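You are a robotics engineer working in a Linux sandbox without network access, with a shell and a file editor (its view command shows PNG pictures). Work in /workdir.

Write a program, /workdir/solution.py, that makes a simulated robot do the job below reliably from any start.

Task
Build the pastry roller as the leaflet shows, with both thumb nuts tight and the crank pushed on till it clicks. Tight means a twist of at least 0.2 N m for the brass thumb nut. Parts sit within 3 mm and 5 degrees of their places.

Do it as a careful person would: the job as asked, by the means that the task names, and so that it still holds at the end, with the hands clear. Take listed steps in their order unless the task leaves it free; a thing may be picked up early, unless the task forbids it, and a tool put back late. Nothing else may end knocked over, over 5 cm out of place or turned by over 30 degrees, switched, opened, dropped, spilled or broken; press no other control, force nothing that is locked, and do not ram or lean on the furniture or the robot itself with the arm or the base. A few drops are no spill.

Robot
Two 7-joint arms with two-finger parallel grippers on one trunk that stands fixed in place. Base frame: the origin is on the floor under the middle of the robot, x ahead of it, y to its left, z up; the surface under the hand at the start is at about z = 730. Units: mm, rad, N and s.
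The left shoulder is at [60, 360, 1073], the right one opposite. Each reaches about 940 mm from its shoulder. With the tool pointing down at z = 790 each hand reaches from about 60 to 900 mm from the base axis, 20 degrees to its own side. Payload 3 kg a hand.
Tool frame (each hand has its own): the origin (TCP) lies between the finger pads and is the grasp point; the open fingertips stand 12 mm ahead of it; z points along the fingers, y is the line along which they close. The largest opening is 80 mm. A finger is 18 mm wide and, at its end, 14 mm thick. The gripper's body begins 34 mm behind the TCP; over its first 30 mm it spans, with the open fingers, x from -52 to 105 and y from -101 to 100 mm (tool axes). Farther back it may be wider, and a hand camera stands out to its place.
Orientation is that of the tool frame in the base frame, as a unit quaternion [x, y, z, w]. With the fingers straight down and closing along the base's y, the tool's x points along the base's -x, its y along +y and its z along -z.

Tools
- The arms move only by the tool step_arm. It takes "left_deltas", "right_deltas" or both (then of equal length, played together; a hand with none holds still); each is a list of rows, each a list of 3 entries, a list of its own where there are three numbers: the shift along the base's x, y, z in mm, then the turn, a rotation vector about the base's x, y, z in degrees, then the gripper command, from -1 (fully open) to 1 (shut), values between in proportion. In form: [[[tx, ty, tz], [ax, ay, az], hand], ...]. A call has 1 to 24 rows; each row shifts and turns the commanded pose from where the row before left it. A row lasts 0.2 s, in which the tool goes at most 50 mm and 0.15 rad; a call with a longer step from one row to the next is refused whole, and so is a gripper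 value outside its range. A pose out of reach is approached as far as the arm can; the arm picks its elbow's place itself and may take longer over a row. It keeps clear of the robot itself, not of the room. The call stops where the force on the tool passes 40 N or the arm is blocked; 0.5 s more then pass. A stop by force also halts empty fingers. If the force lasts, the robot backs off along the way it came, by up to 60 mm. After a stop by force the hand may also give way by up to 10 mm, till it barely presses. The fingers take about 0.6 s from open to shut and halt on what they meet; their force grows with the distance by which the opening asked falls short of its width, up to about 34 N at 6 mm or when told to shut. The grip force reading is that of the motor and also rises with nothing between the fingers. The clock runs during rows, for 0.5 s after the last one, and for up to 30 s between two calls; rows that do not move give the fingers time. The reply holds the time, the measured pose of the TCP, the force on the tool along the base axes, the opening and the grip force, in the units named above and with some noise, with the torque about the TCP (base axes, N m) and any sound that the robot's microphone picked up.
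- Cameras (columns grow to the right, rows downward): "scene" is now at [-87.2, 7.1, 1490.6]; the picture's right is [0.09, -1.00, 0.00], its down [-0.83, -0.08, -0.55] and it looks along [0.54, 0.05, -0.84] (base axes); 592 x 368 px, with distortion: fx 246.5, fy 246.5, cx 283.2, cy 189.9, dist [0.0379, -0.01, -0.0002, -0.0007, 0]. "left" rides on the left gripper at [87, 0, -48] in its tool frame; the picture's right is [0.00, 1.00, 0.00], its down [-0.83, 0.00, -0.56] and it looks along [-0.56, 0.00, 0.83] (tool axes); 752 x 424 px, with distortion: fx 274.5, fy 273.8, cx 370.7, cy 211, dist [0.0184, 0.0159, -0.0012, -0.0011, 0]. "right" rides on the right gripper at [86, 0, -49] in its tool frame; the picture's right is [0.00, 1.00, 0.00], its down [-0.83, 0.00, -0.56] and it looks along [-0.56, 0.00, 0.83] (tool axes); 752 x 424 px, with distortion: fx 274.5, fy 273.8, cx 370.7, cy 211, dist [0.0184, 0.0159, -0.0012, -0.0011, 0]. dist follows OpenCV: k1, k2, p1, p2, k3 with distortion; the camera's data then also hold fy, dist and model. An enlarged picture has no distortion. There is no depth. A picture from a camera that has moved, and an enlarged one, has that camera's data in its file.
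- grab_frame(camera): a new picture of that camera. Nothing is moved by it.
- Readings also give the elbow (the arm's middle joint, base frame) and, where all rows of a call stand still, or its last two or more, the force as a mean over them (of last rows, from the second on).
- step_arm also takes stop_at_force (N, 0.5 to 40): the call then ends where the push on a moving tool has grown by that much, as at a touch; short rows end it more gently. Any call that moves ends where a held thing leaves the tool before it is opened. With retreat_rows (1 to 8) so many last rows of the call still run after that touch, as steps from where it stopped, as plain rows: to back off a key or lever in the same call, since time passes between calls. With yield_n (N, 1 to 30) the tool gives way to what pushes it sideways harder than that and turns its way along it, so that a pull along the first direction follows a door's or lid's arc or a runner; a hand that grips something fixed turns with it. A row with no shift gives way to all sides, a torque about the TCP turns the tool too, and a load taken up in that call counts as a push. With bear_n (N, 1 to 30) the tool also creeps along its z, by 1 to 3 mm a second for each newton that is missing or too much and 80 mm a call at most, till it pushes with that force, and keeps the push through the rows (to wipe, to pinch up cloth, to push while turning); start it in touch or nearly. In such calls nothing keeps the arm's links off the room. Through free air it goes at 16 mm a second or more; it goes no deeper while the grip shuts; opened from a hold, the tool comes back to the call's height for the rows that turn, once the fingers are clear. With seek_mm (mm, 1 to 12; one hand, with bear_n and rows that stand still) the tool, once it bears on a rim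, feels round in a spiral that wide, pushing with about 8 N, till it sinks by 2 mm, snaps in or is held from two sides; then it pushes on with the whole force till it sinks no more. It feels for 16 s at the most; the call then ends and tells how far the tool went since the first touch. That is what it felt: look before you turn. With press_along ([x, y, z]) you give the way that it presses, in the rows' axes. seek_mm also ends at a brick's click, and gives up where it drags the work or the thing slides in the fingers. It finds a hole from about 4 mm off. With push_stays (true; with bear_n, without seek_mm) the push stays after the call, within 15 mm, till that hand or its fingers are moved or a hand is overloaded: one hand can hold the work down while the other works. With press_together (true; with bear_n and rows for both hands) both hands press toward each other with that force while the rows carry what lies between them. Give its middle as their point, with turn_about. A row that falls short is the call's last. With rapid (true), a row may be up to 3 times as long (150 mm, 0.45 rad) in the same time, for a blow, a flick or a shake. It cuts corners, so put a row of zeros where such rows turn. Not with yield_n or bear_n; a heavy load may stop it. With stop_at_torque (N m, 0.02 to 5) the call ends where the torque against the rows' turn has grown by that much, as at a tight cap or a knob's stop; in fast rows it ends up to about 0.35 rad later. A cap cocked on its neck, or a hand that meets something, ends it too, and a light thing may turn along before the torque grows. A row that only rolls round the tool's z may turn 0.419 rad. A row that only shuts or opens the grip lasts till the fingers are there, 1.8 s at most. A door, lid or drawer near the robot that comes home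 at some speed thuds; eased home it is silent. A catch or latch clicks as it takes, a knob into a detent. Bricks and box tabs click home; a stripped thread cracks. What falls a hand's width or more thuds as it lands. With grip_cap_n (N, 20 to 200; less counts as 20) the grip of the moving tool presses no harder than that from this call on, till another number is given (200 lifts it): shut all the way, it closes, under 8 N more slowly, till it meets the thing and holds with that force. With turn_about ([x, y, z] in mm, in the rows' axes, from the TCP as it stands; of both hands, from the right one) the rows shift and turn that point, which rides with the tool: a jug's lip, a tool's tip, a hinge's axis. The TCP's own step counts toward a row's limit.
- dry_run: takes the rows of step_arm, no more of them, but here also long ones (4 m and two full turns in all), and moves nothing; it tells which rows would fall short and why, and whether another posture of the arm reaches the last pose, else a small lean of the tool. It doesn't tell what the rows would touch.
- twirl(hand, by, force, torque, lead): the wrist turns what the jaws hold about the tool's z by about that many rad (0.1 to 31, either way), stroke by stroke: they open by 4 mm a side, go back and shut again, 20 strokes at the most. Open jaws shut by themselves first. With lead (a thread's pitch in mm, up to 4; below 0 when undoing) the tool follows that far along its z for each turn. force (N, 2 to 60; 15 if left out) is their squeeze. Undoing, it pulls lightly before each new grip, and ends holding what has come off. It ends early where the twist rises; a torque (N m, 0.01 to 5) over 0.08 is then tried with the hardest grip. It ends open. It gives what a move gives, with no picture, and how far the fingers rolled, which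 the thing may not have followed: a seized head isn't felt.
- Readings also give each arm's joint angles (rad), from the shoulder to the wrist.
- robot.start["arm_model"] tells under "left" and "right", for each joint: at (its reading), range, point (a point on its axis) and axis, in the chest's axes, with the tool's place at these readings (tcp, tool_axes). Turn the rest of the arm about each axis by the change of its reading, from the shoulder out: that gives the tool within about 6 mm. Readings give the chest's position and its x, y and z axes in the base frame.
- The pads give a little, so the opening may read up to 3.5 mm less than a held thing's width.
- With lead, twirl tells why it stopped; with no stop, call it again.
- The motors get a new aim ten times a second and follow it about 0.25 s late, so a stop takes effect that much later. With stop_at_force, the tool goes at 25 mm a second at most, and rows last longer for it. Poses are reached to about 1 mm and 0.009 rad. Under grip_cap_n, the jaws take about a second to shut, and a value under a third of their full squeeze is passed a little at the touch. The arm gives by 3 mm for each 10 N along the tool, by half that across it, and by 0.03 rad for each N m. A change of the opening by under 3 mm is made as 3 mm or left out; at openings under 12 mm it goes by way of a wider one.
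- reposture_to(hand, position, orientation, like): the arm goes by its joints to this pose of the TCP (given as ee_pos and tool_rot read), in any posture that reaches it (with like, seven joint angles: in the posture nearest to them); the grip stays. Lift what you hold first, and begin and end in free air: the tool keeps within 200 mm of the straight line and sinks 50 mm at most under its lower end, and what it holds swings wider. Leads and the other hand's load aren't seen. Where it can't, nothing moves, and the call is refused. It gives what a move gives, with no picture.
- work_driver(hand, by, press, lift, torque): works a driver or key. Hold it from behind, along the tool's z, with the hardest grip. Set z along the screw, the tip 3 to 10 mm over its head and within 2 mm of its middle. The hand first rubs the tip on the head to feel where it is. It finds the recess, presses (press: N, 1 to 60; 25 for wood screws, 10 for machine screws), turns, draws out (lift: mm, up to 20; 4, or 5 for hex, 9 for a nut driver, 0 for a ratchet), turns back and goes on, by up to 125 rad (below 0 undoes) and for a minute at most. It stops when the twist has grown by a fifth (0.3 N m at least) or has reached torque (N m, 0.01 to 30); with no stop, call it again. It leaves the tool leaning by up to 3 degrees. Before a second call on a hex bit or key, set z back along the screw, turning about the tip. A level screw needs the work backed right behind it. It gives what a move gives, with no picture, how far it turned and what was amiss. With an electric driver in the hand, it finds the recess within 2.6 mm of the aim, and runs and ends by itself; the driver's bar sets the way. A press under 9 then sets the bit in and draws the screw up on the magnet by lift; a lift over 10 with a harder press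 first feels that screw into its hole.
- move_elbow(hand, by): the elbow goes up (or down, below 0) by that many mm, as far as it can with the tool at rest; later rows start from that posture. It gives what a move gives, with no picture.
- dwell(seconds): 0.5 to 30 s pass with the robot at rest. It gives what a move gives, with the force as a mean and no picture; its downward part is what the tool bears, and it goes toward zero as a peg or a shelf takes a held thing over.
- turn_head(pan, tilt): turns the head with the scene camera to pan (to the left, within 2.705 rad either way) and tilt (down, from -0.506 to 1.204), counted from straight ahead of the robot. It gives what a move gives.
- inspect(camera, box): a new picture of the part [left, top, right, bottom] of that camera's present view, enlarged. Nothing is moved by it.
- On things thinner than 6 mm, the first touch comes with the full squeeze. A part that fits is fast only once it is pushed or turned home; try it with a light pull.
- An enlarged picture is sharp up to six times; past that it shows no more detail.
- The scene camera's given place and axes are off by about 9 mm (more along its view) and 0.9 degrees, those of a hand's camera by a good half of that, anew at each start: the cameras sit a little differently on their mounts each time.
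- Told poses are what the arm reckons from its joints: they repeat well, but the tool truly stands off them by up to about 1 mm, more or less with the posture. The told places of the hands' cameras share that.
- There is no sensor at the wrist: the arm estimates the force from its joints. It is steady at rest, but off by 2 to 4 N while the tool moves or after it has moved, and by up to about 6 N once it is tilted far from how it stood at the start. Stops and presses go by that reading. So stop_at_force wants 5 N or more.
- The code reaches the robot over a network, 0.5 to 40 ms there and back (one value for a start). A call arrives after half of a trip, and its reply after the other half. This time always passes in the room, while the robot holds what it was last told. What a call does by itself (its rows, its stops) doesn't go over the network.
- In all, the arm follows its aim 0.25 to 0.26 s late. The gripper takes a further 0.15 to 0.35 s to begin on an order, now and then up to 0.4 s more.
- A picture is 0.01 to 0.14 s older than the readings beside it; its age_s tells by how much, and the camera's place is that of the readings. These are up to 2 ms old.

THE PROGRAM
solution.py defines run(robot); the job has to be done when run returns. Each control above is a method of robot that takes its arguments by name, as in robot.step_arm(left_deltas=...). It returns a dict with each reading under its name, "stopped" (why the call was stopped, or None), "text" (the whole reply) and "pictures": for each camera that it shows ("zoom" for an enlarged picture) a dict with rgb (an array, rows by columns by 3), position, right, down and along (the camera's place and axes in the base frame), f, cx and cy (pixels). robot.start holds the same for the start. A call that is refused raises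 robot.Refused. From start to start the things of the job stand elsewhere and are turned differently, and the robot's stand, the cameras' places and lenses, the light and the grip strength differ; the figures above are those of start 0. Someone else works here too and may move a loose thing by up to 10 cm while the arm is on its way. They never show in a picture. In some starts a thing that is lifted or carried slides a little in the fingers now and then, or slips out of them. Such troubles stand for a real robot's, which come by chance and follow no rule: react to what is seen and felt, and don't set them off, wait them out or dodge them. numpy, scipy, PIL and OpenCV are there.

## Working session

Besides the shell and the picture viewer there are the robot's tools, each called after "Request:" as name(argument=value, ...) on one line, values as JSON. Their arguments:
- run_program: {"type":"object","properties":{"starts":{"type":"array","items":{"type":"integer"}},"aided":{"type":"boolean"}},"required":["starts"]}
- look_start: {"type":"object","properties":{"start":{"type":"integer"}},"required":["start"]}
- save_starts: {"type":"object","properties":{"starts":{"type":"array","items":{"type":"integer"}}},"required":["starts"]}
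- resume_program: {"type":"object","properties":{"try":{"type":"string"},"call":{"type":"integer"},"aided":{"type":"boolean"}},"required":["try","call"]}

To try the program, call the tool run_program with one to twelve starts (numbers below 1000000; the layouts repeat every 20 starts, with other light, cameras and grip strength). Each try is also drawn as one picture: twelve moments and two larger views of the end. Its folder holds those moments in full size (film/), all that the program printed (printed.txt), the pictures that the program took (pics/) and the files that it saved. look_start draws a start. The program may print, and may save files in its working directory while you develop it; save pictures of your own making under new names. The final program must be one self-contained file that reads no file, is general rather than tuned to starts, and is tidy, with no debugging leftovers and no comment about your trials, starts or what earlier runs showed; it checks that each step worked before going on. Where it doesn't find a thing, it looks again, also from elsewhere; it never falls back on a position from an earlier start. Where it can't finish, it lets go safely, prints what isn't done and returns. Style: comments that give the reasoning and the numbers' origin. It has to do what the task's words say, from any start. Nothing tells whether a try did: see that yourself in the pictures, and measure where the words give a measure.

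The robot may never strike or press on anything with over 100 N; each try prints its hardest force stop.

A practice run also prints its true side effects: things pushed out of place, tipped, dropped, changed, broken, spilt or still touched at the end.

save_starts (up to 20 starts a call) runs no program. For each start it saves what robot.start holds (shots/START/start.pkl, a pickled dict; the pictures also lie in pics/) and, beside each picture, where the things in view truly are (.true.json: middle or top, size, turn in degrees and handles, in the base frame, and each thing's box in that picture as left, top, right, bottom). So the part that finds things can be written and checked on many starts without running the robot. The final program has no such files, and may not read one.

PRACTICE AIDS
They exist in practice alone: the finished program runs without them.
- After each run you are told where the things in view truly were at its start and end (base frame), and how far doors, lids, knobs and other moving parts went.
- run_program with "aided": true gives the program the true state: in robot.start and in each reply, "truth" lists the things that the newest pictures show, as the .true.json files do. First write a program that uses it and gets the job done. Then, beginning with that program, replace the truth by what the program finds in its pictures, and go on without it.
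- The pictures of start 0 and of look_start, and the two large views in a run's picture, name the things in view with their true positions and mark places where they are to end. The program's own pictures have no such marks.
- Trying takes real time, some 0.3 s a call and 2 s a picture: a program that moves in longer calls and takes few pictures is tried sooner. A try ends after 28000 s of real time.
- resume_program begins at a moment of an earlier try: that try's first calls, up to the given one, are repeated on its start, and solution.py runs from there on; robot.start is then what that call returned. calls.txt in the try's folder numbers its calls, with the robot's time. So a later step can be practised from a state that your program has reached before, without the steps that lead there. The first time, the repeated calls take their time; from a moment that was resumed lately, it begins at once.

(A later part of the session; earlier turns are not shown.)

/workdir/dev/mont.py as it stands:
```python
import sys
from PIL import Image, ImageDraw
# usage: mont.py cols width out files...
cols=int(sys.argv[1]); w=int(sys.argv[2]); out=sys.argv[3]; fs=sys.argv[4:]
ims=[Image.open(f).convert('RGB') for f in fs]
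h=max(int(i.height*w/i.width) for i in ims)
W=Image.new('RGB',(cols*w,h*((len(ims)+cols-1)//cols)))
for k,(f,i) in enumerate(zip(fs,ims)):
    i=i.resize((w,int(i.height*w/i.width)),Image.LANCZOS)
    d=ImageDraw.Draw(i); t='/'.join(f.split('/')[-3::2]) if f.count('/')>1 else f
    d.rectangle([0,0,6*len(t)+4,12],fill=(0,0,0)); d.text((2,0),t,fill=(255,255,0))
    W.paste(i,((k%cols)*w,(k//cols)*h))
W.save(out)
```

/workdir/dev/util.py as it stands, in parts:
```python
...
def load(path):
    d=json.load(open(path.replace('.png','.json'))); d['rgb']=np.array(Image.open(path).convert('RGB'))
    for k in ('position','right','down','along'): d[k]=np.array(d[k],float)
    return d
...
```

View /tmp/l.png

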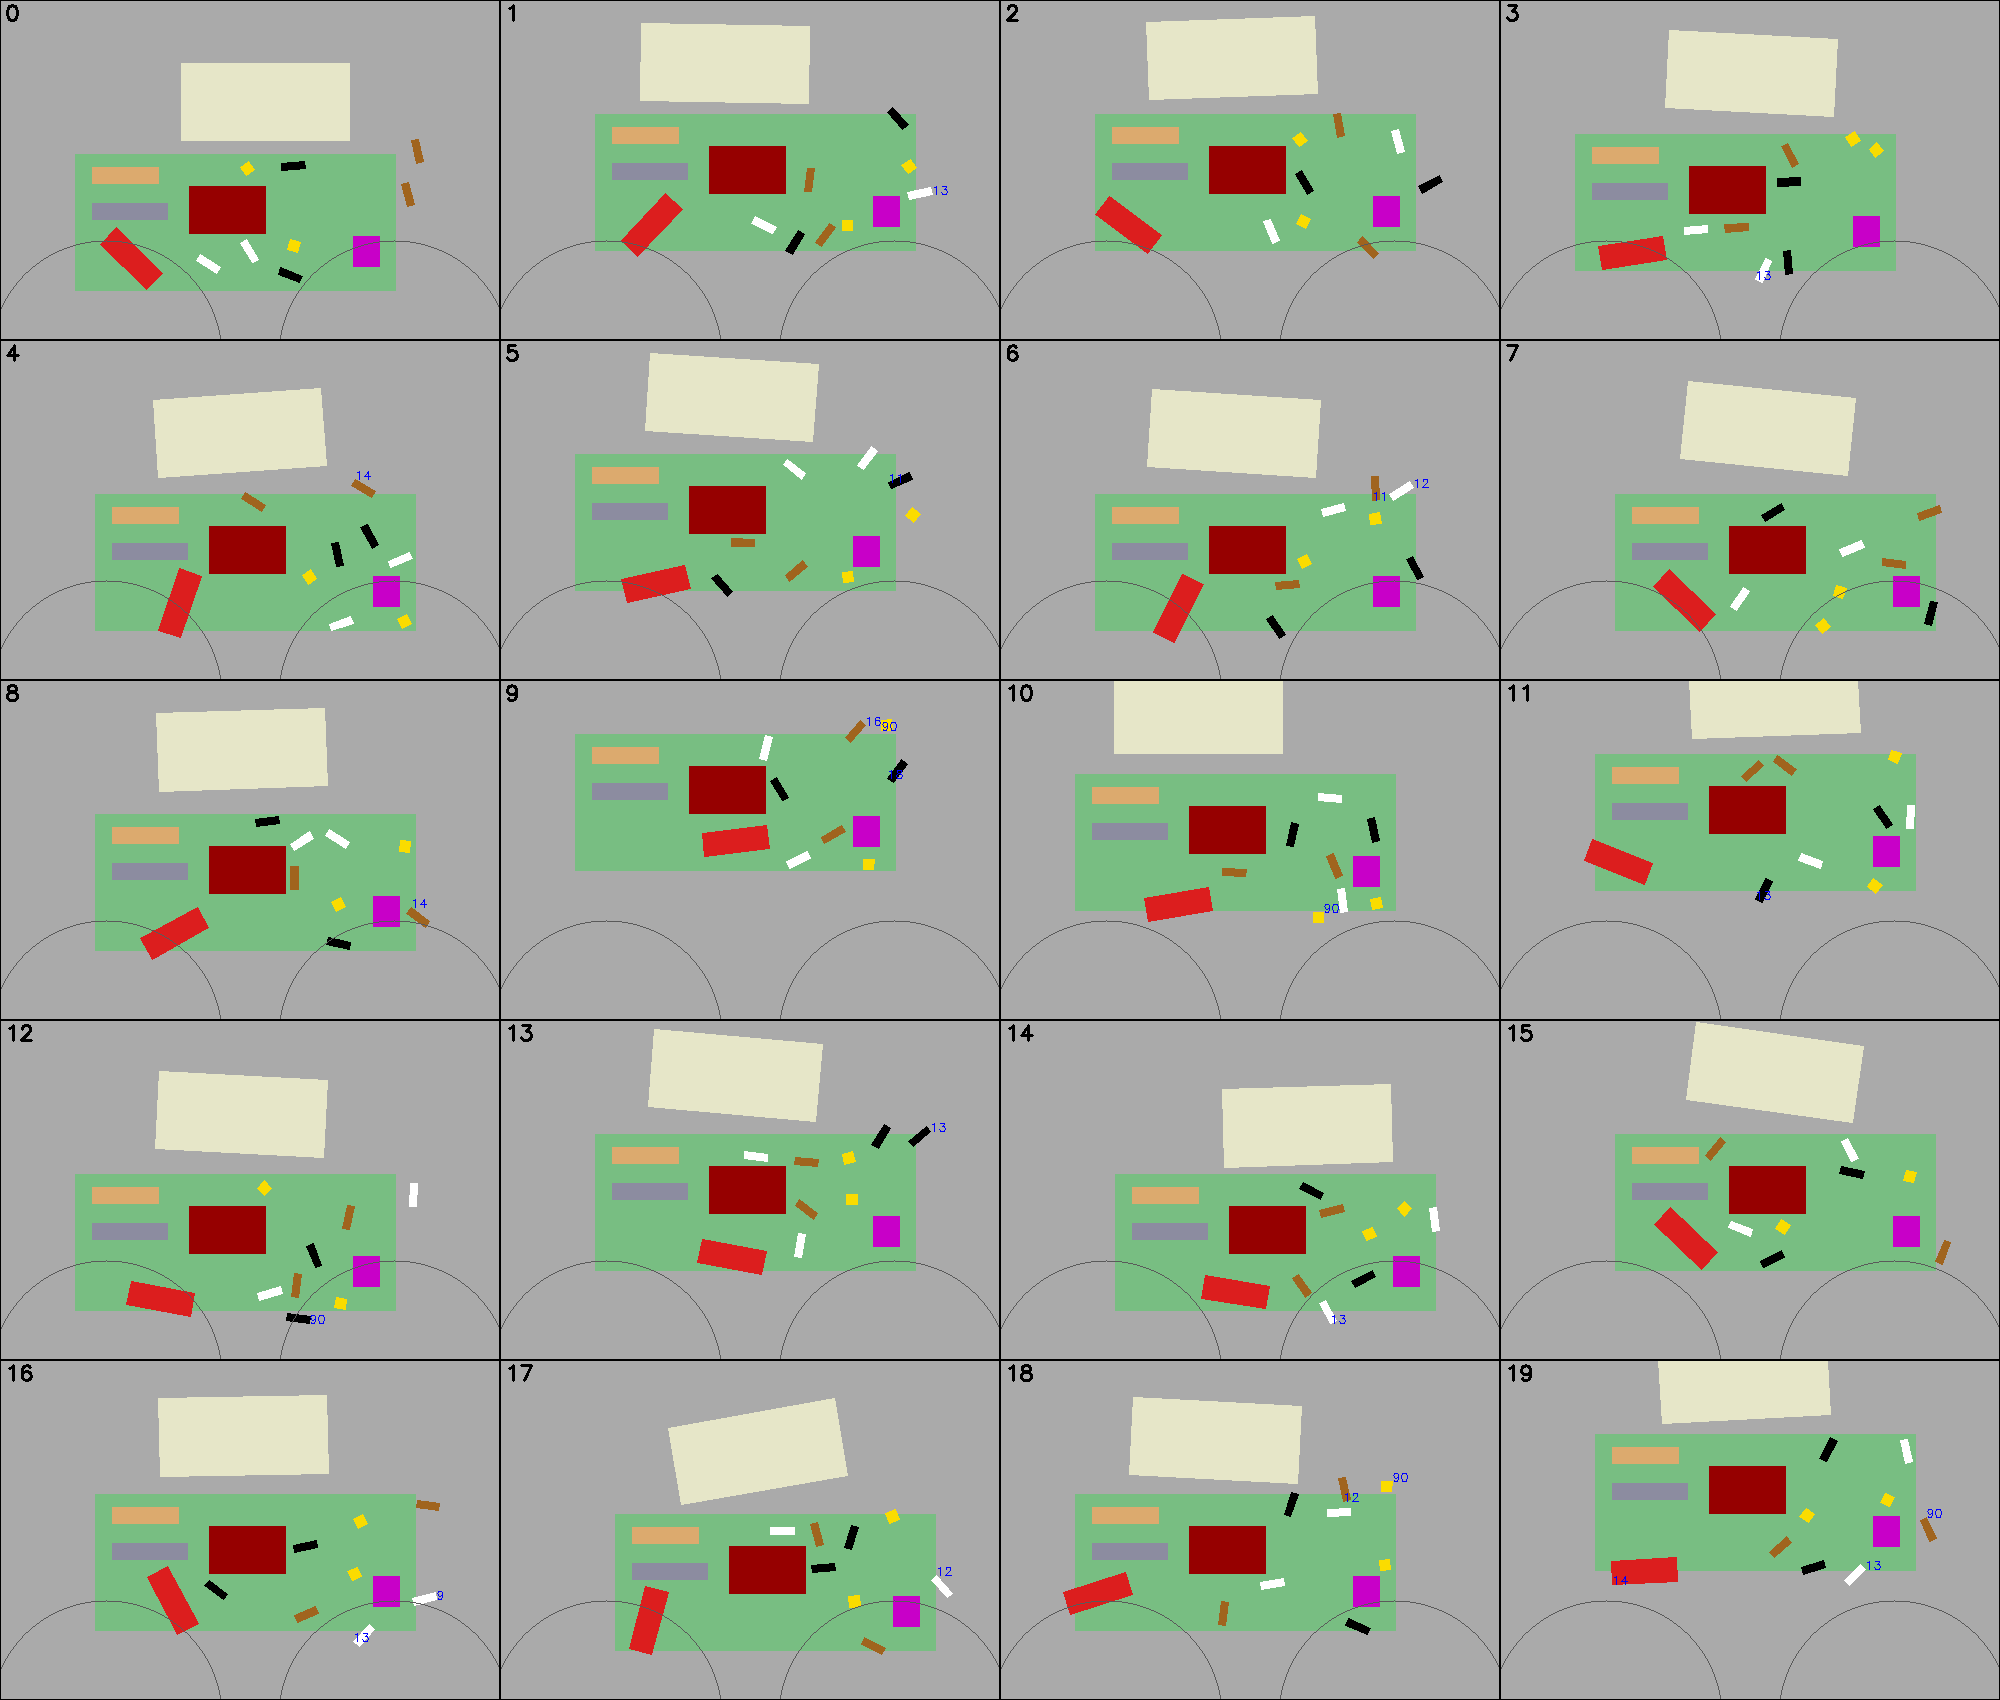

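```bash
cd /workdir; python dev/mont.py 4 500 /tmp/m.png $(for i in $(seq 0 19); do echo shots/$i/pics/000_right.png; done)
```

```text
(no output)
```

View /tmp/m.png

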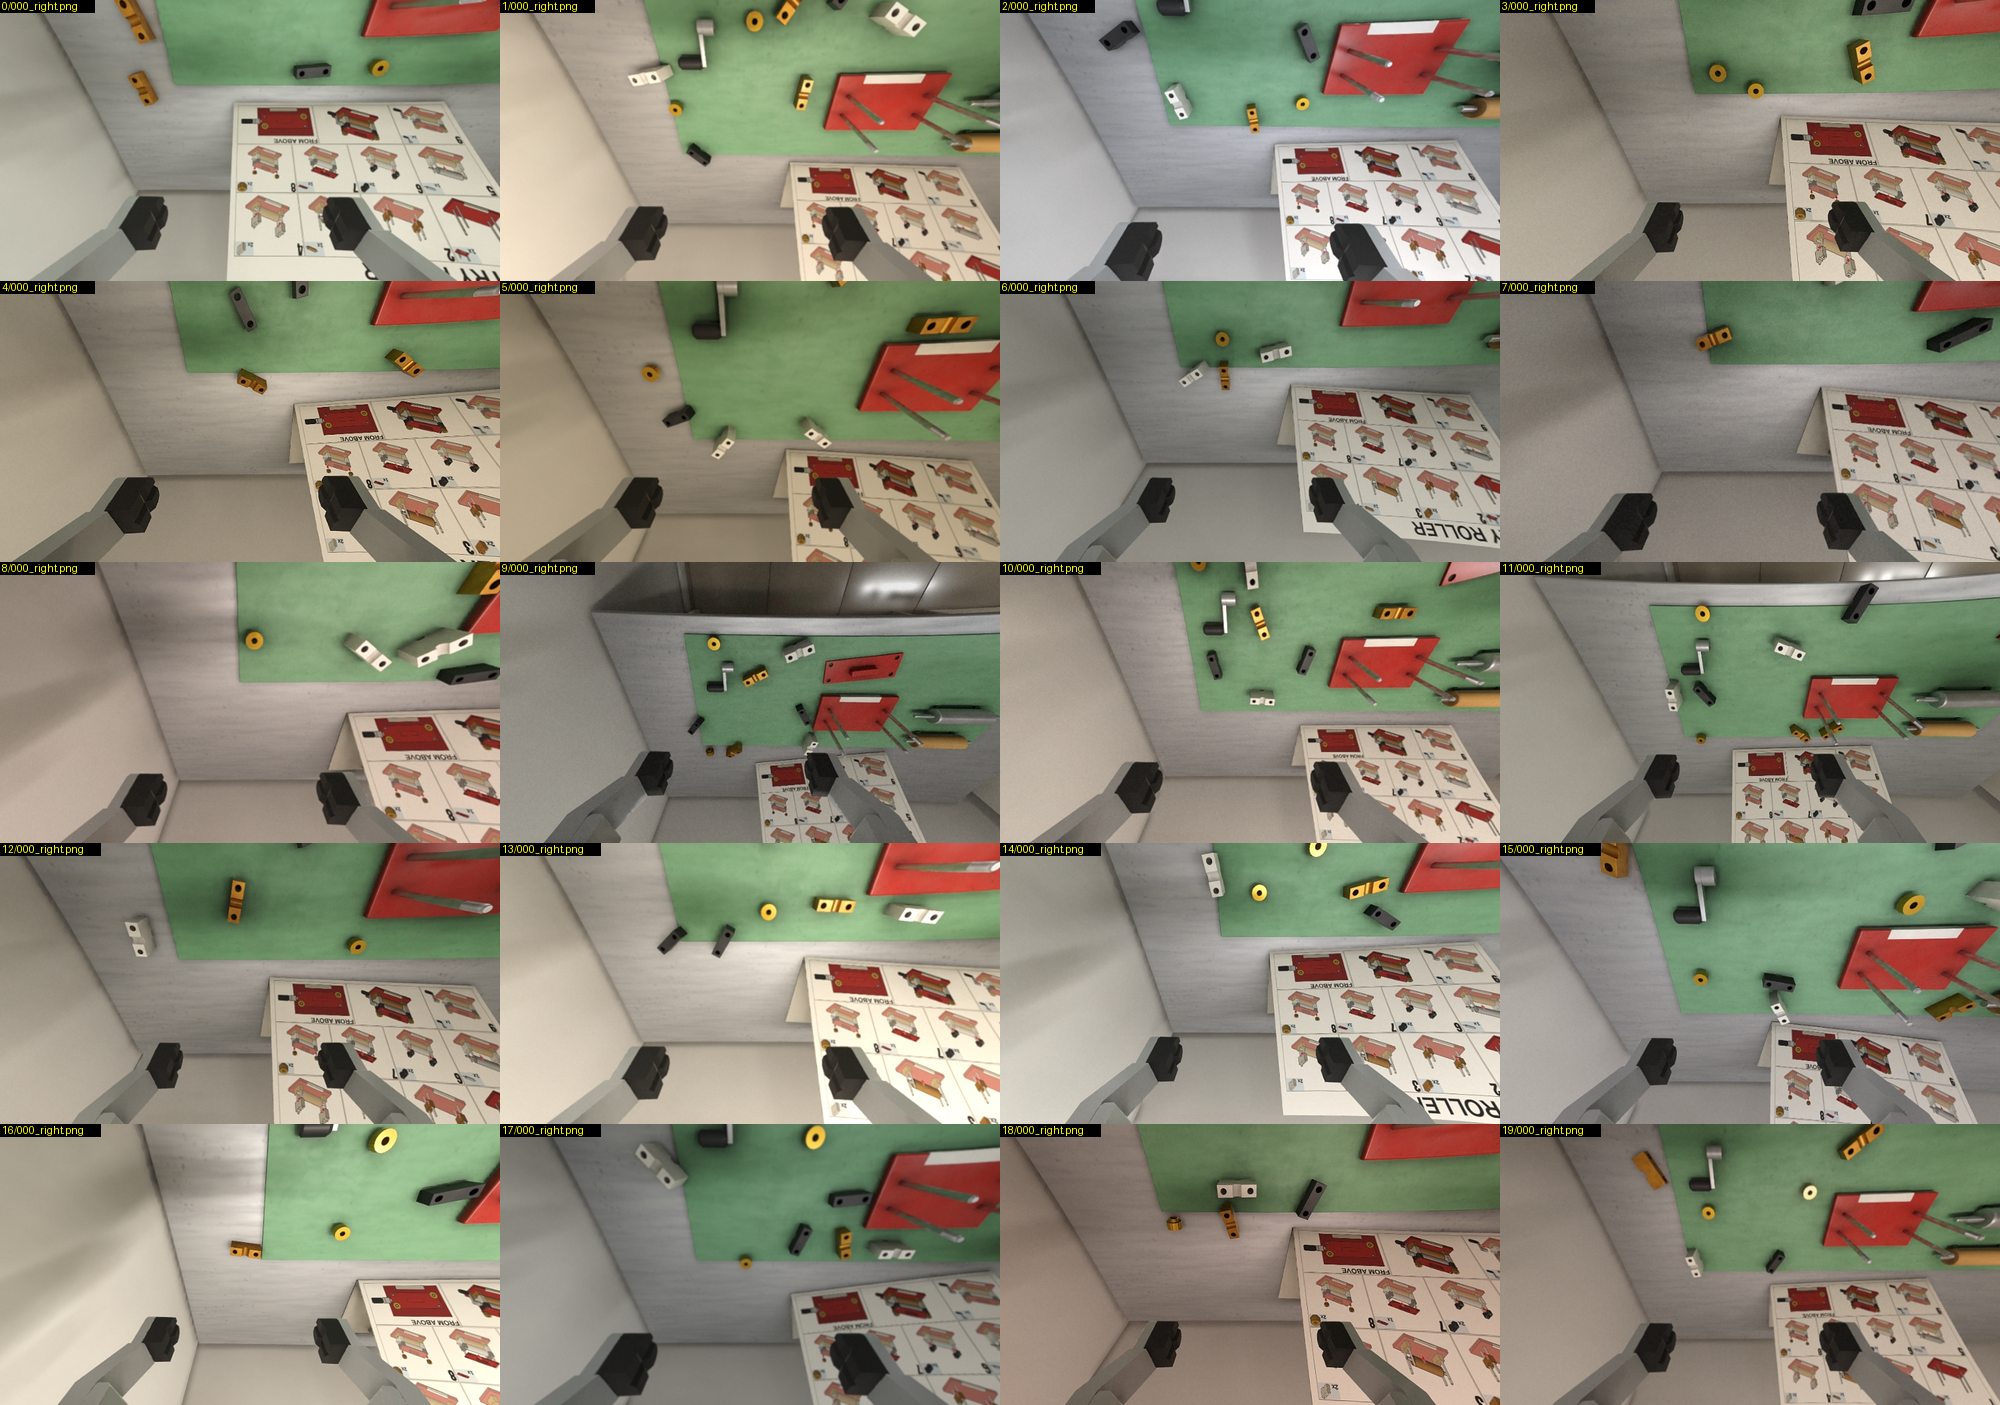

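```bash
cd /workdir; python - <<'E'
import pickle,numpy as np
from scipy.spatial.transform import Rotation as Rot
np.set_printoptions(precision=2,suppress=True,linewidth=220)
for s in range(20):
    st=pickle.load(open(f'shots/{s}/start.pkl','rb'))
    o=[]
    for h in('left','right'):
        p=st['pictures'][h]; R=Rot.from_quat(st[h+'_tool_rot']).as_matrix()
        o+=[R.T@(np.array(p['position'])-st[h+'_ee_pos']),R.T@np.array(p['along']),p['rgb'].shape[:2],round(p['f'])]
    print(s,*o,'head' if 'head pan, tilt' in st else '')
st=pickle.load(open(f'shots/0/start.pkl','rb'))
print(st['text']); print(st['arm_model']); print(st['pictures']['left'].keys())
E
```

```text
0 [ 86.7   0.9 -49.2] [-0.56 -0.    0.83] (424, 752) 274 [ 86.3  -0.5 -49.2] [-0.56 -0.    0.83] (424, 752) 274 head
1 [ 85.5   -0.93 -49.9 ] [-0.56  0.    0.83] (424, 752) 274 [ 86.19   1.02 -49.23] [-0.56  0.    0.83] (424, 752) 274 
2 [ 85.5    0.53 -49.73] [-0.56  0.    0.83] (424, 752) 274 [ 87.    -0.77 -49.23] [-0.56 -0.    0.83] (424, 752) 274 
3 [ 86.6   -1.13 -50.13] [-0.56 -0.    0.83] (424, 752) 274 [ 84.7   0.6 -49.2] [-0.56 -0.    0.83] (424, 752) 274 
4 [ 85.3  -0.4 -49.9] [-0.56  0.    0.83] (424, 752) 274 [ 86.5   0.3 -49.2] [-0.56  0.    0.83] (424, 752) 274 
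5 [ 86.09  -1.44 -50.2 ] [-0.56 -0.    0.83] (424, 752) 274 [ 85.5    1.23 -49.3 ] [-0.56  0.    0.83] (424, 752) 274 
6 [ 86.1   0.3 -48.7] [-0.56  0.    0.83] (424, 752) 274 [ 85.   -0.2 -49.4] [-0.56 -0.    0.83] (424, 752) 274 
7 [ 87.    -0.17 -49.7 ] [-0.56 -0.    0.83] (424, 752) 274 [ 85.2   0.2 -49.2] [-0.56 -0.    0.83] (424, 752) 274 head
8 [ 87.1    0.7  -50.48] [-0.56  0.    0.83] (424, 752) 274 [ 85.    -1.   -49.23] [-0.56  0.    0.83] (424, 752) 274 
9 [ 86.4    1.07 -50.1 ] [-0.56 -0.    0.83] (424, 752) 274 [ 85.4  -1.3 -49.3] [-0.56  0.    0.83] (424, 752) 274 
10 [ 85.9  -0.9 -49.8] [-0.56  0.    0.83] (424, 752) 274 [ 85.2    0.86 -49.1 ] [-0.56  0.    0.83] (424, 752) 274 
11 [ 85.1    0.83 -50.1 ] [-0.56  0.    0.83] (424, 752) 274 [ 86.8   -0.57 -49.4 ] [-0.56  0.    0.83] (424, 752) 274 
12 [ 87.1   -0.8  -47.77] [-0.56 -0.    0.83] (424, 752) 274 [ 85.1    0.63 -49.2 ] [-0.56 -0.    0.83] (424, 752) 274 
13 [ 85.5    1.06 -50.67] [-0.56  0.    0.83] (424, 752) 274 [ 86.4  -1.1 -49.2] [-0.56  0.    0.83] (424, 752) 274 
14 [ 87.1   -0.47 -50.3 ] [-0.56  0.    0.83] (424, 752) 274 [ 84.7   -0.06 -49.77] [-0.56 -0.    0.83] (424, 752) 274 
15 [ 87.1   0.4 -50. ] [-0.56  0.    0.83] (424, 752) 274 [ 85.2  -0.3 -49.2] [-0.56  0.    0.83] (424, 752) 274 
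16 [ 86.4   -1.3  -50.27] [-0.56 -0.    0.83] (424, 752) 274 [ 85.6   1.  -49.5] [-0.56 -0.    0.83] (424, 752) 274 
17 [ 86.7    0.5  -50.17] [-0.56 -0.    0.83] (424, 752) 274 [ 85.4   -1.14 -49.4 ] [-0.56 -0.    0.83] (424, 752) 274 
18 [ 86.7   -0.63 -50.3 ] [-0.56 -0.    0.83] (424, 752) 274 [ 85.3   0.5 -49.4] [-0.56 -0.    0.83] (424, 752) 274 
19 [ 86.5  -0.4 -49.9] [-0.56  0.    0.83] (424, 752) 274 [ 85.3   0.4 -49.4] [-0.56  0.    0.83] (424, 752) 274 
clock: 0.0
left_ee_pos: [543.6, 141.2, 1004.6]
left_tool_rot: [0.0, 1.0, 0.0, 0.0]
left_ft_force: [0.0, 0.0, 0.0]
left_wrist_torque: [0.0, 0.0, 0.0]
left_width: 80.0
left_gripper_force: 0.0
left_joint angles: [0.342, 0.028, 0.084, 2.217, -0.003, 0.897, 0.426]
left_elbow: [143.2, 323.0, 1387.0]
right_ee_pos: [531.0, -224.3, 1044.6]
right_tool_rot: [0.0, 1.0, 0.0, 0.0]
right_ft_force: [0.0, 0.0, 0.0]
right_wrist_torque: [0.0, 0.0, 0.0]
right_width: 80.0
right_gripper_force: 0.0
right_joint angles: [0.183, -0.141, 0.094, 2.304, 0.016, 0.979, 0.269]
right_elbow: [94.9, -346.1, 1397.1]
chest position: [0.0, -0.1, 1073.2]
chest axes: [[1.0, -0.0002, 0.0], [0.0002, 1.0, 0.0], [0.0, 0.0, 1.0]]
head pan, tilt: [0.093, 0.991]
{'left': {'at': [0.34156, 0.02775, 0.08343, 2.21657, -0.00297, 0.89745, 0.42656], 'range': [[-2.86234, 2.86234], [-1.72788, 1.72788], [-2.86234, 2.86234], [0.10472, 3.03687], [-2.86234, 2.86234], [-0.57596, 3.12414], [-3.64774, 2.07694]], 'point': [[60.0, 360.0, 0.0], [60.0, 360.0, 0.0], [68.3, 357.1, 315.9], [143.4, 323.1, 313.6], [463.6, 177.7, 138.6], [463.6, 177.7, 138.6], [543.7, 141.3, 31.6]], 'axis': [[0.0, 0.0, -1.0], [0.335, 0.9422, 0.0], [-0.0262, 0.0093, -0.9996], [0.4122, 0.9111, -0.0023], [-0.7116, 0.3236, 0.6237], [0.4139, 0.9103, 0.0], [0.0001, -0.0001, 1.0]], 'slides': [False, False,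 False, False, False, False, False], 'tcp': [543.7, 141.3, -68.4], 'tool_axes': [[-1.0, 0.0002, 0.0001], [0.0002, 1.0, 0.0001], [-0.0001, 0.0001, -1.0]]}, 'right': {'at': [0.18343, -0.14085, 0.09512, 2.30314, 0.01588, 0.97843, 0.26843], 'range': [[-2.86234, 2.86234], [-1.72788, 1.72788], [-2.86234, 2.86234], [0.10472, 3.03687], [-2.86234, 2.86234], [-0.57596, 3.12414], [-3.64774, 2.07694]], 'point': [[60.0, -360.0, 0.0], [60.0, -360.0, 0.0], [16.4, -368.1, 312.9], [94.9, -345.6, 324.4], [446.2, -247.5, 178.6], [446.2, -247.5, 178.6], [531.0, -224.1, 71.6]], 'axis': [[0.0, 0.0, 1.0], [-0.1824, 0.9832, 0.0], [-0.138, -0.0256, 0.9901], [-0.274, 0.9616, -0.0133], [0.8001, 0.2202, -0.558], [-0.2655, 0.9641, -0.0001], [0.0004, 0.0, -1.0]], 'slides': [False, False, False, False, False, False, False], 'tcp': [531.1, -224.1, -28.4], 'tool_axes': [[-1.0, -0.0002, -0.0004], [-0.0002, 1.0, 0.0], [0.0004, 0.0, -1.0]]}}
dict_keys(['position', 'right', 'down', 'along', 'f', 'cx', 'cy', 'fy', 'dist', 'model', 'age_s', 'rgb'])
```

```bash
cd /workdir; for r in 002 003 004 006; do echo $r; ls runs/${r}_start0/pics | grep png | tr '\n' ' '; echo; sed -n '/^def run/,$p' runs/${r}_start0/solution.py | cut -c1-220 | head -24; done
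```

```text
002
000_left.png 000_right.png 000_scene.png 002_scene.png 003_zoom.png 004_zoom.png 005_zoom.png 006_zoom.png 007_zoom.png 
def run(robot):
    print([m for m in dir(robot) if not m.startswith('_')])
    print(robot.start.get('truth'))
    # hands out of the way
    r=robot.step_arm(left_deltas=[[[-20,30,15],[0,0,0],-1]]*8, right_deltas=[[[-20,-25,10],[0,0,0],-1]]*8)
    print(r['text'])
    print({k:(v if k!='pictures' else list(v)) for k,v in r.items()})
    r=robot.grab_frame(camera='scene')
    print(r['text'])
    for b in ([250,68,378,160],[255,80,320,125],[310,80,375,125],[255,115,320,160],[310,115,375,160]):
        r=robot.inspect(camera='scene',box=b)
        print(r['text'], {a:(b if a!='rgb' else b.shape) for a,b in r['pictures']['zoom'].items()})
003
000_left.png 000_right.png 000_scene.png 005_zoom.png 007_zoom.png 011_zoom.png 014_zoom.png 017_zoom.png 020_zoom.png 022_zoom.png 025_zoom.png 028_zoom.png 029_zoom.png 033_zoom.png 034_zoom.png 037_zoom.png 041_zoom.png 043_zoom.png 
def run(robot):
    b=B(robot)
    b.move('left',[400,400,1050],DOWN)
    h='right'
    # crank, from several sides
    b.move(h,[330,-290,950],DOWN)
    b.aim(h,[321,-291,749],DOWN,200); b.zoom(h,2.5)
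    b.aim(h,[321,-291,749],Ry(34)@DOWN,230); b.zoom(h,3)
    b.move(h,[330,-240,900],DOWN)
    b.aim(h,[295,-270,749],Rz(-90)@Ry(-25)@DOWN,220); b.zoom(h,4)
    b.move(h,[330,-240,950],DOWN)
    b.aim(h,[336,-110,748],DOWN,200); b.zoom(h,6)
    b.aim(h,[336,-110,748],Ry(-30)@DOWN,230); b.zoom(h,6)
    b.move(h,[330,-240,950],DOWN)
    b.aim(h,[464,-395,744],Rz(17)@Ry(0)@DOWN,200); b.zoom(h,4)
    b.aim(h,[464,-395,744],Rz(90)@Ry(-20)@DOWN,220); b.zoom(h,4)
    b.move(h,[400,-240,980],DOWN)
    b.aim(h,[425,-13,860],DOWN,200); b.zoom(h,5)
    b.aim(h,[425,-13,860],Rz(90)@Ry(-45)@DOWN,220); b.zoom(h,5);b.zoom(h,1.5)
    b.move(h,[400,-240,980],DOWN)
    h='left'
    b.aim(h,[421,230,758],DOWN,200); b.zoom(h,4); b.zoom(h,1.3)
    b.move(h,[421,150,980],DOWN)
    b.aim(h,[421,215,758],Rz(60)@Ry(0)@DOWN,300); b.zoom(h,6)
004
000_left.png 000_right.png 000_scene.png 005_zoom.png 007_zoom.png 010_zoom.png 013_zoom.png 
def run(robot):
    b=B(robot)
    b.move('left',[400,350,1050],DOWN)
    b.move('right',[450,-50,1050],DOWN)
    # left camera looks level at the right hand
    h='left'
    b.aim(h,[450,-50,1100],Rz(-90)@Ry(-55.7)@DOWN,450); b.zoom(h,2.6)
    b.move('right',[450,-50,1050],Rz(90)@DOWN); b.zoom(h,2.6)
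    b.move('right',[450,-50,1050],Rz(-90)@DOWN,grip=1); b.zoom(h,2.6)
    b.move('right',[450,-50,1050],DOWN,grip=-1)
    b.move('right',[450,50,1100],Rx(90)@DOWN); b.zoom(h,2.6)
    b.move('right',[450,-150,1050],DOWN)
    b.move('left',[400,350,1050],DOWN)
    p,R=b.pose('right')
    for t in ([321,-291,749],[247,-387,750],[234,-308,750],[267,-453,750],[204,-121,745],[837,-342,745]):
        t=np.array(t,float)
        r=robot.dry_run(right_deltas=[[(t+[0,0,150]-p).tolist(),[0,0,0],-1],[[0,0,-150],[0,0,0],-1]])
        print(t); show(r)
    b.move('right',[350,-291,900],DOWN); show(b.last)
    b.move('right',[321,-291,800],DOWN); show(b.last)
    b.move('right',[260,-291,800],DOWN); show(b.last); print(b.last['text'])
    b.move('right',[400,-291,950],DOWN)
    r=robot.move_elbow(hand='right',by=-60); show(r); b.last=r
    b.move('right',[400,-200,950],DOWN); show(b.last)
006
000_left.png 000_right.png 000_scene.png 
def run(robot):
    b=B(robot); h='right'
    b.move('left',[400,400,1050],DOWN)
    bx,by=424.5,56.1
    pick(b,h,(464,-395.8,754),17.5,40); put(b,h,(bx,by+70),905,846,0,36)
    pick(b,h,(572,-419.8,754),14,40); put(b,h,(bx,by-70),905,846,0,36)
    b.move(h,[400,-300,1000],O(0)); h='left'
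    pick(b,h,(511.5,312.5,760),-90,64); put(b,h,(425.2,57.6),905,775,-90.4,56)
    b.move(h,[400,400,1000],O(-20)); h='right'
    pick(b,h,(289.6,103.3,775),57,40); put(b,h,(bx,by+70),918,846,0,36)
    pick(b,h,(321.6,0.3,775),31,40); put(b,h,(bx,by-70),918,846,0,36)
    b.move(h,[400,-300,1000],O(0)); h='left'
    pick(b,h,(421.4,312.3,760),-90,64); put(b,h,(425.2,57.6),905,816,-90.4,56)
    b.move(h,[400,400,1000],O(-20)); h='right'
    pick(b,h,(261.6,-101.7,760),68,40); put(b,h,(bx,by+70),903,840,0,36)
    b.save()
```

```bash
cd /workdir; python dev/mont.py 2 900 /tmp/m.png runs/004_start0/pics/*_zoom.png
```

```text
(no output)
```

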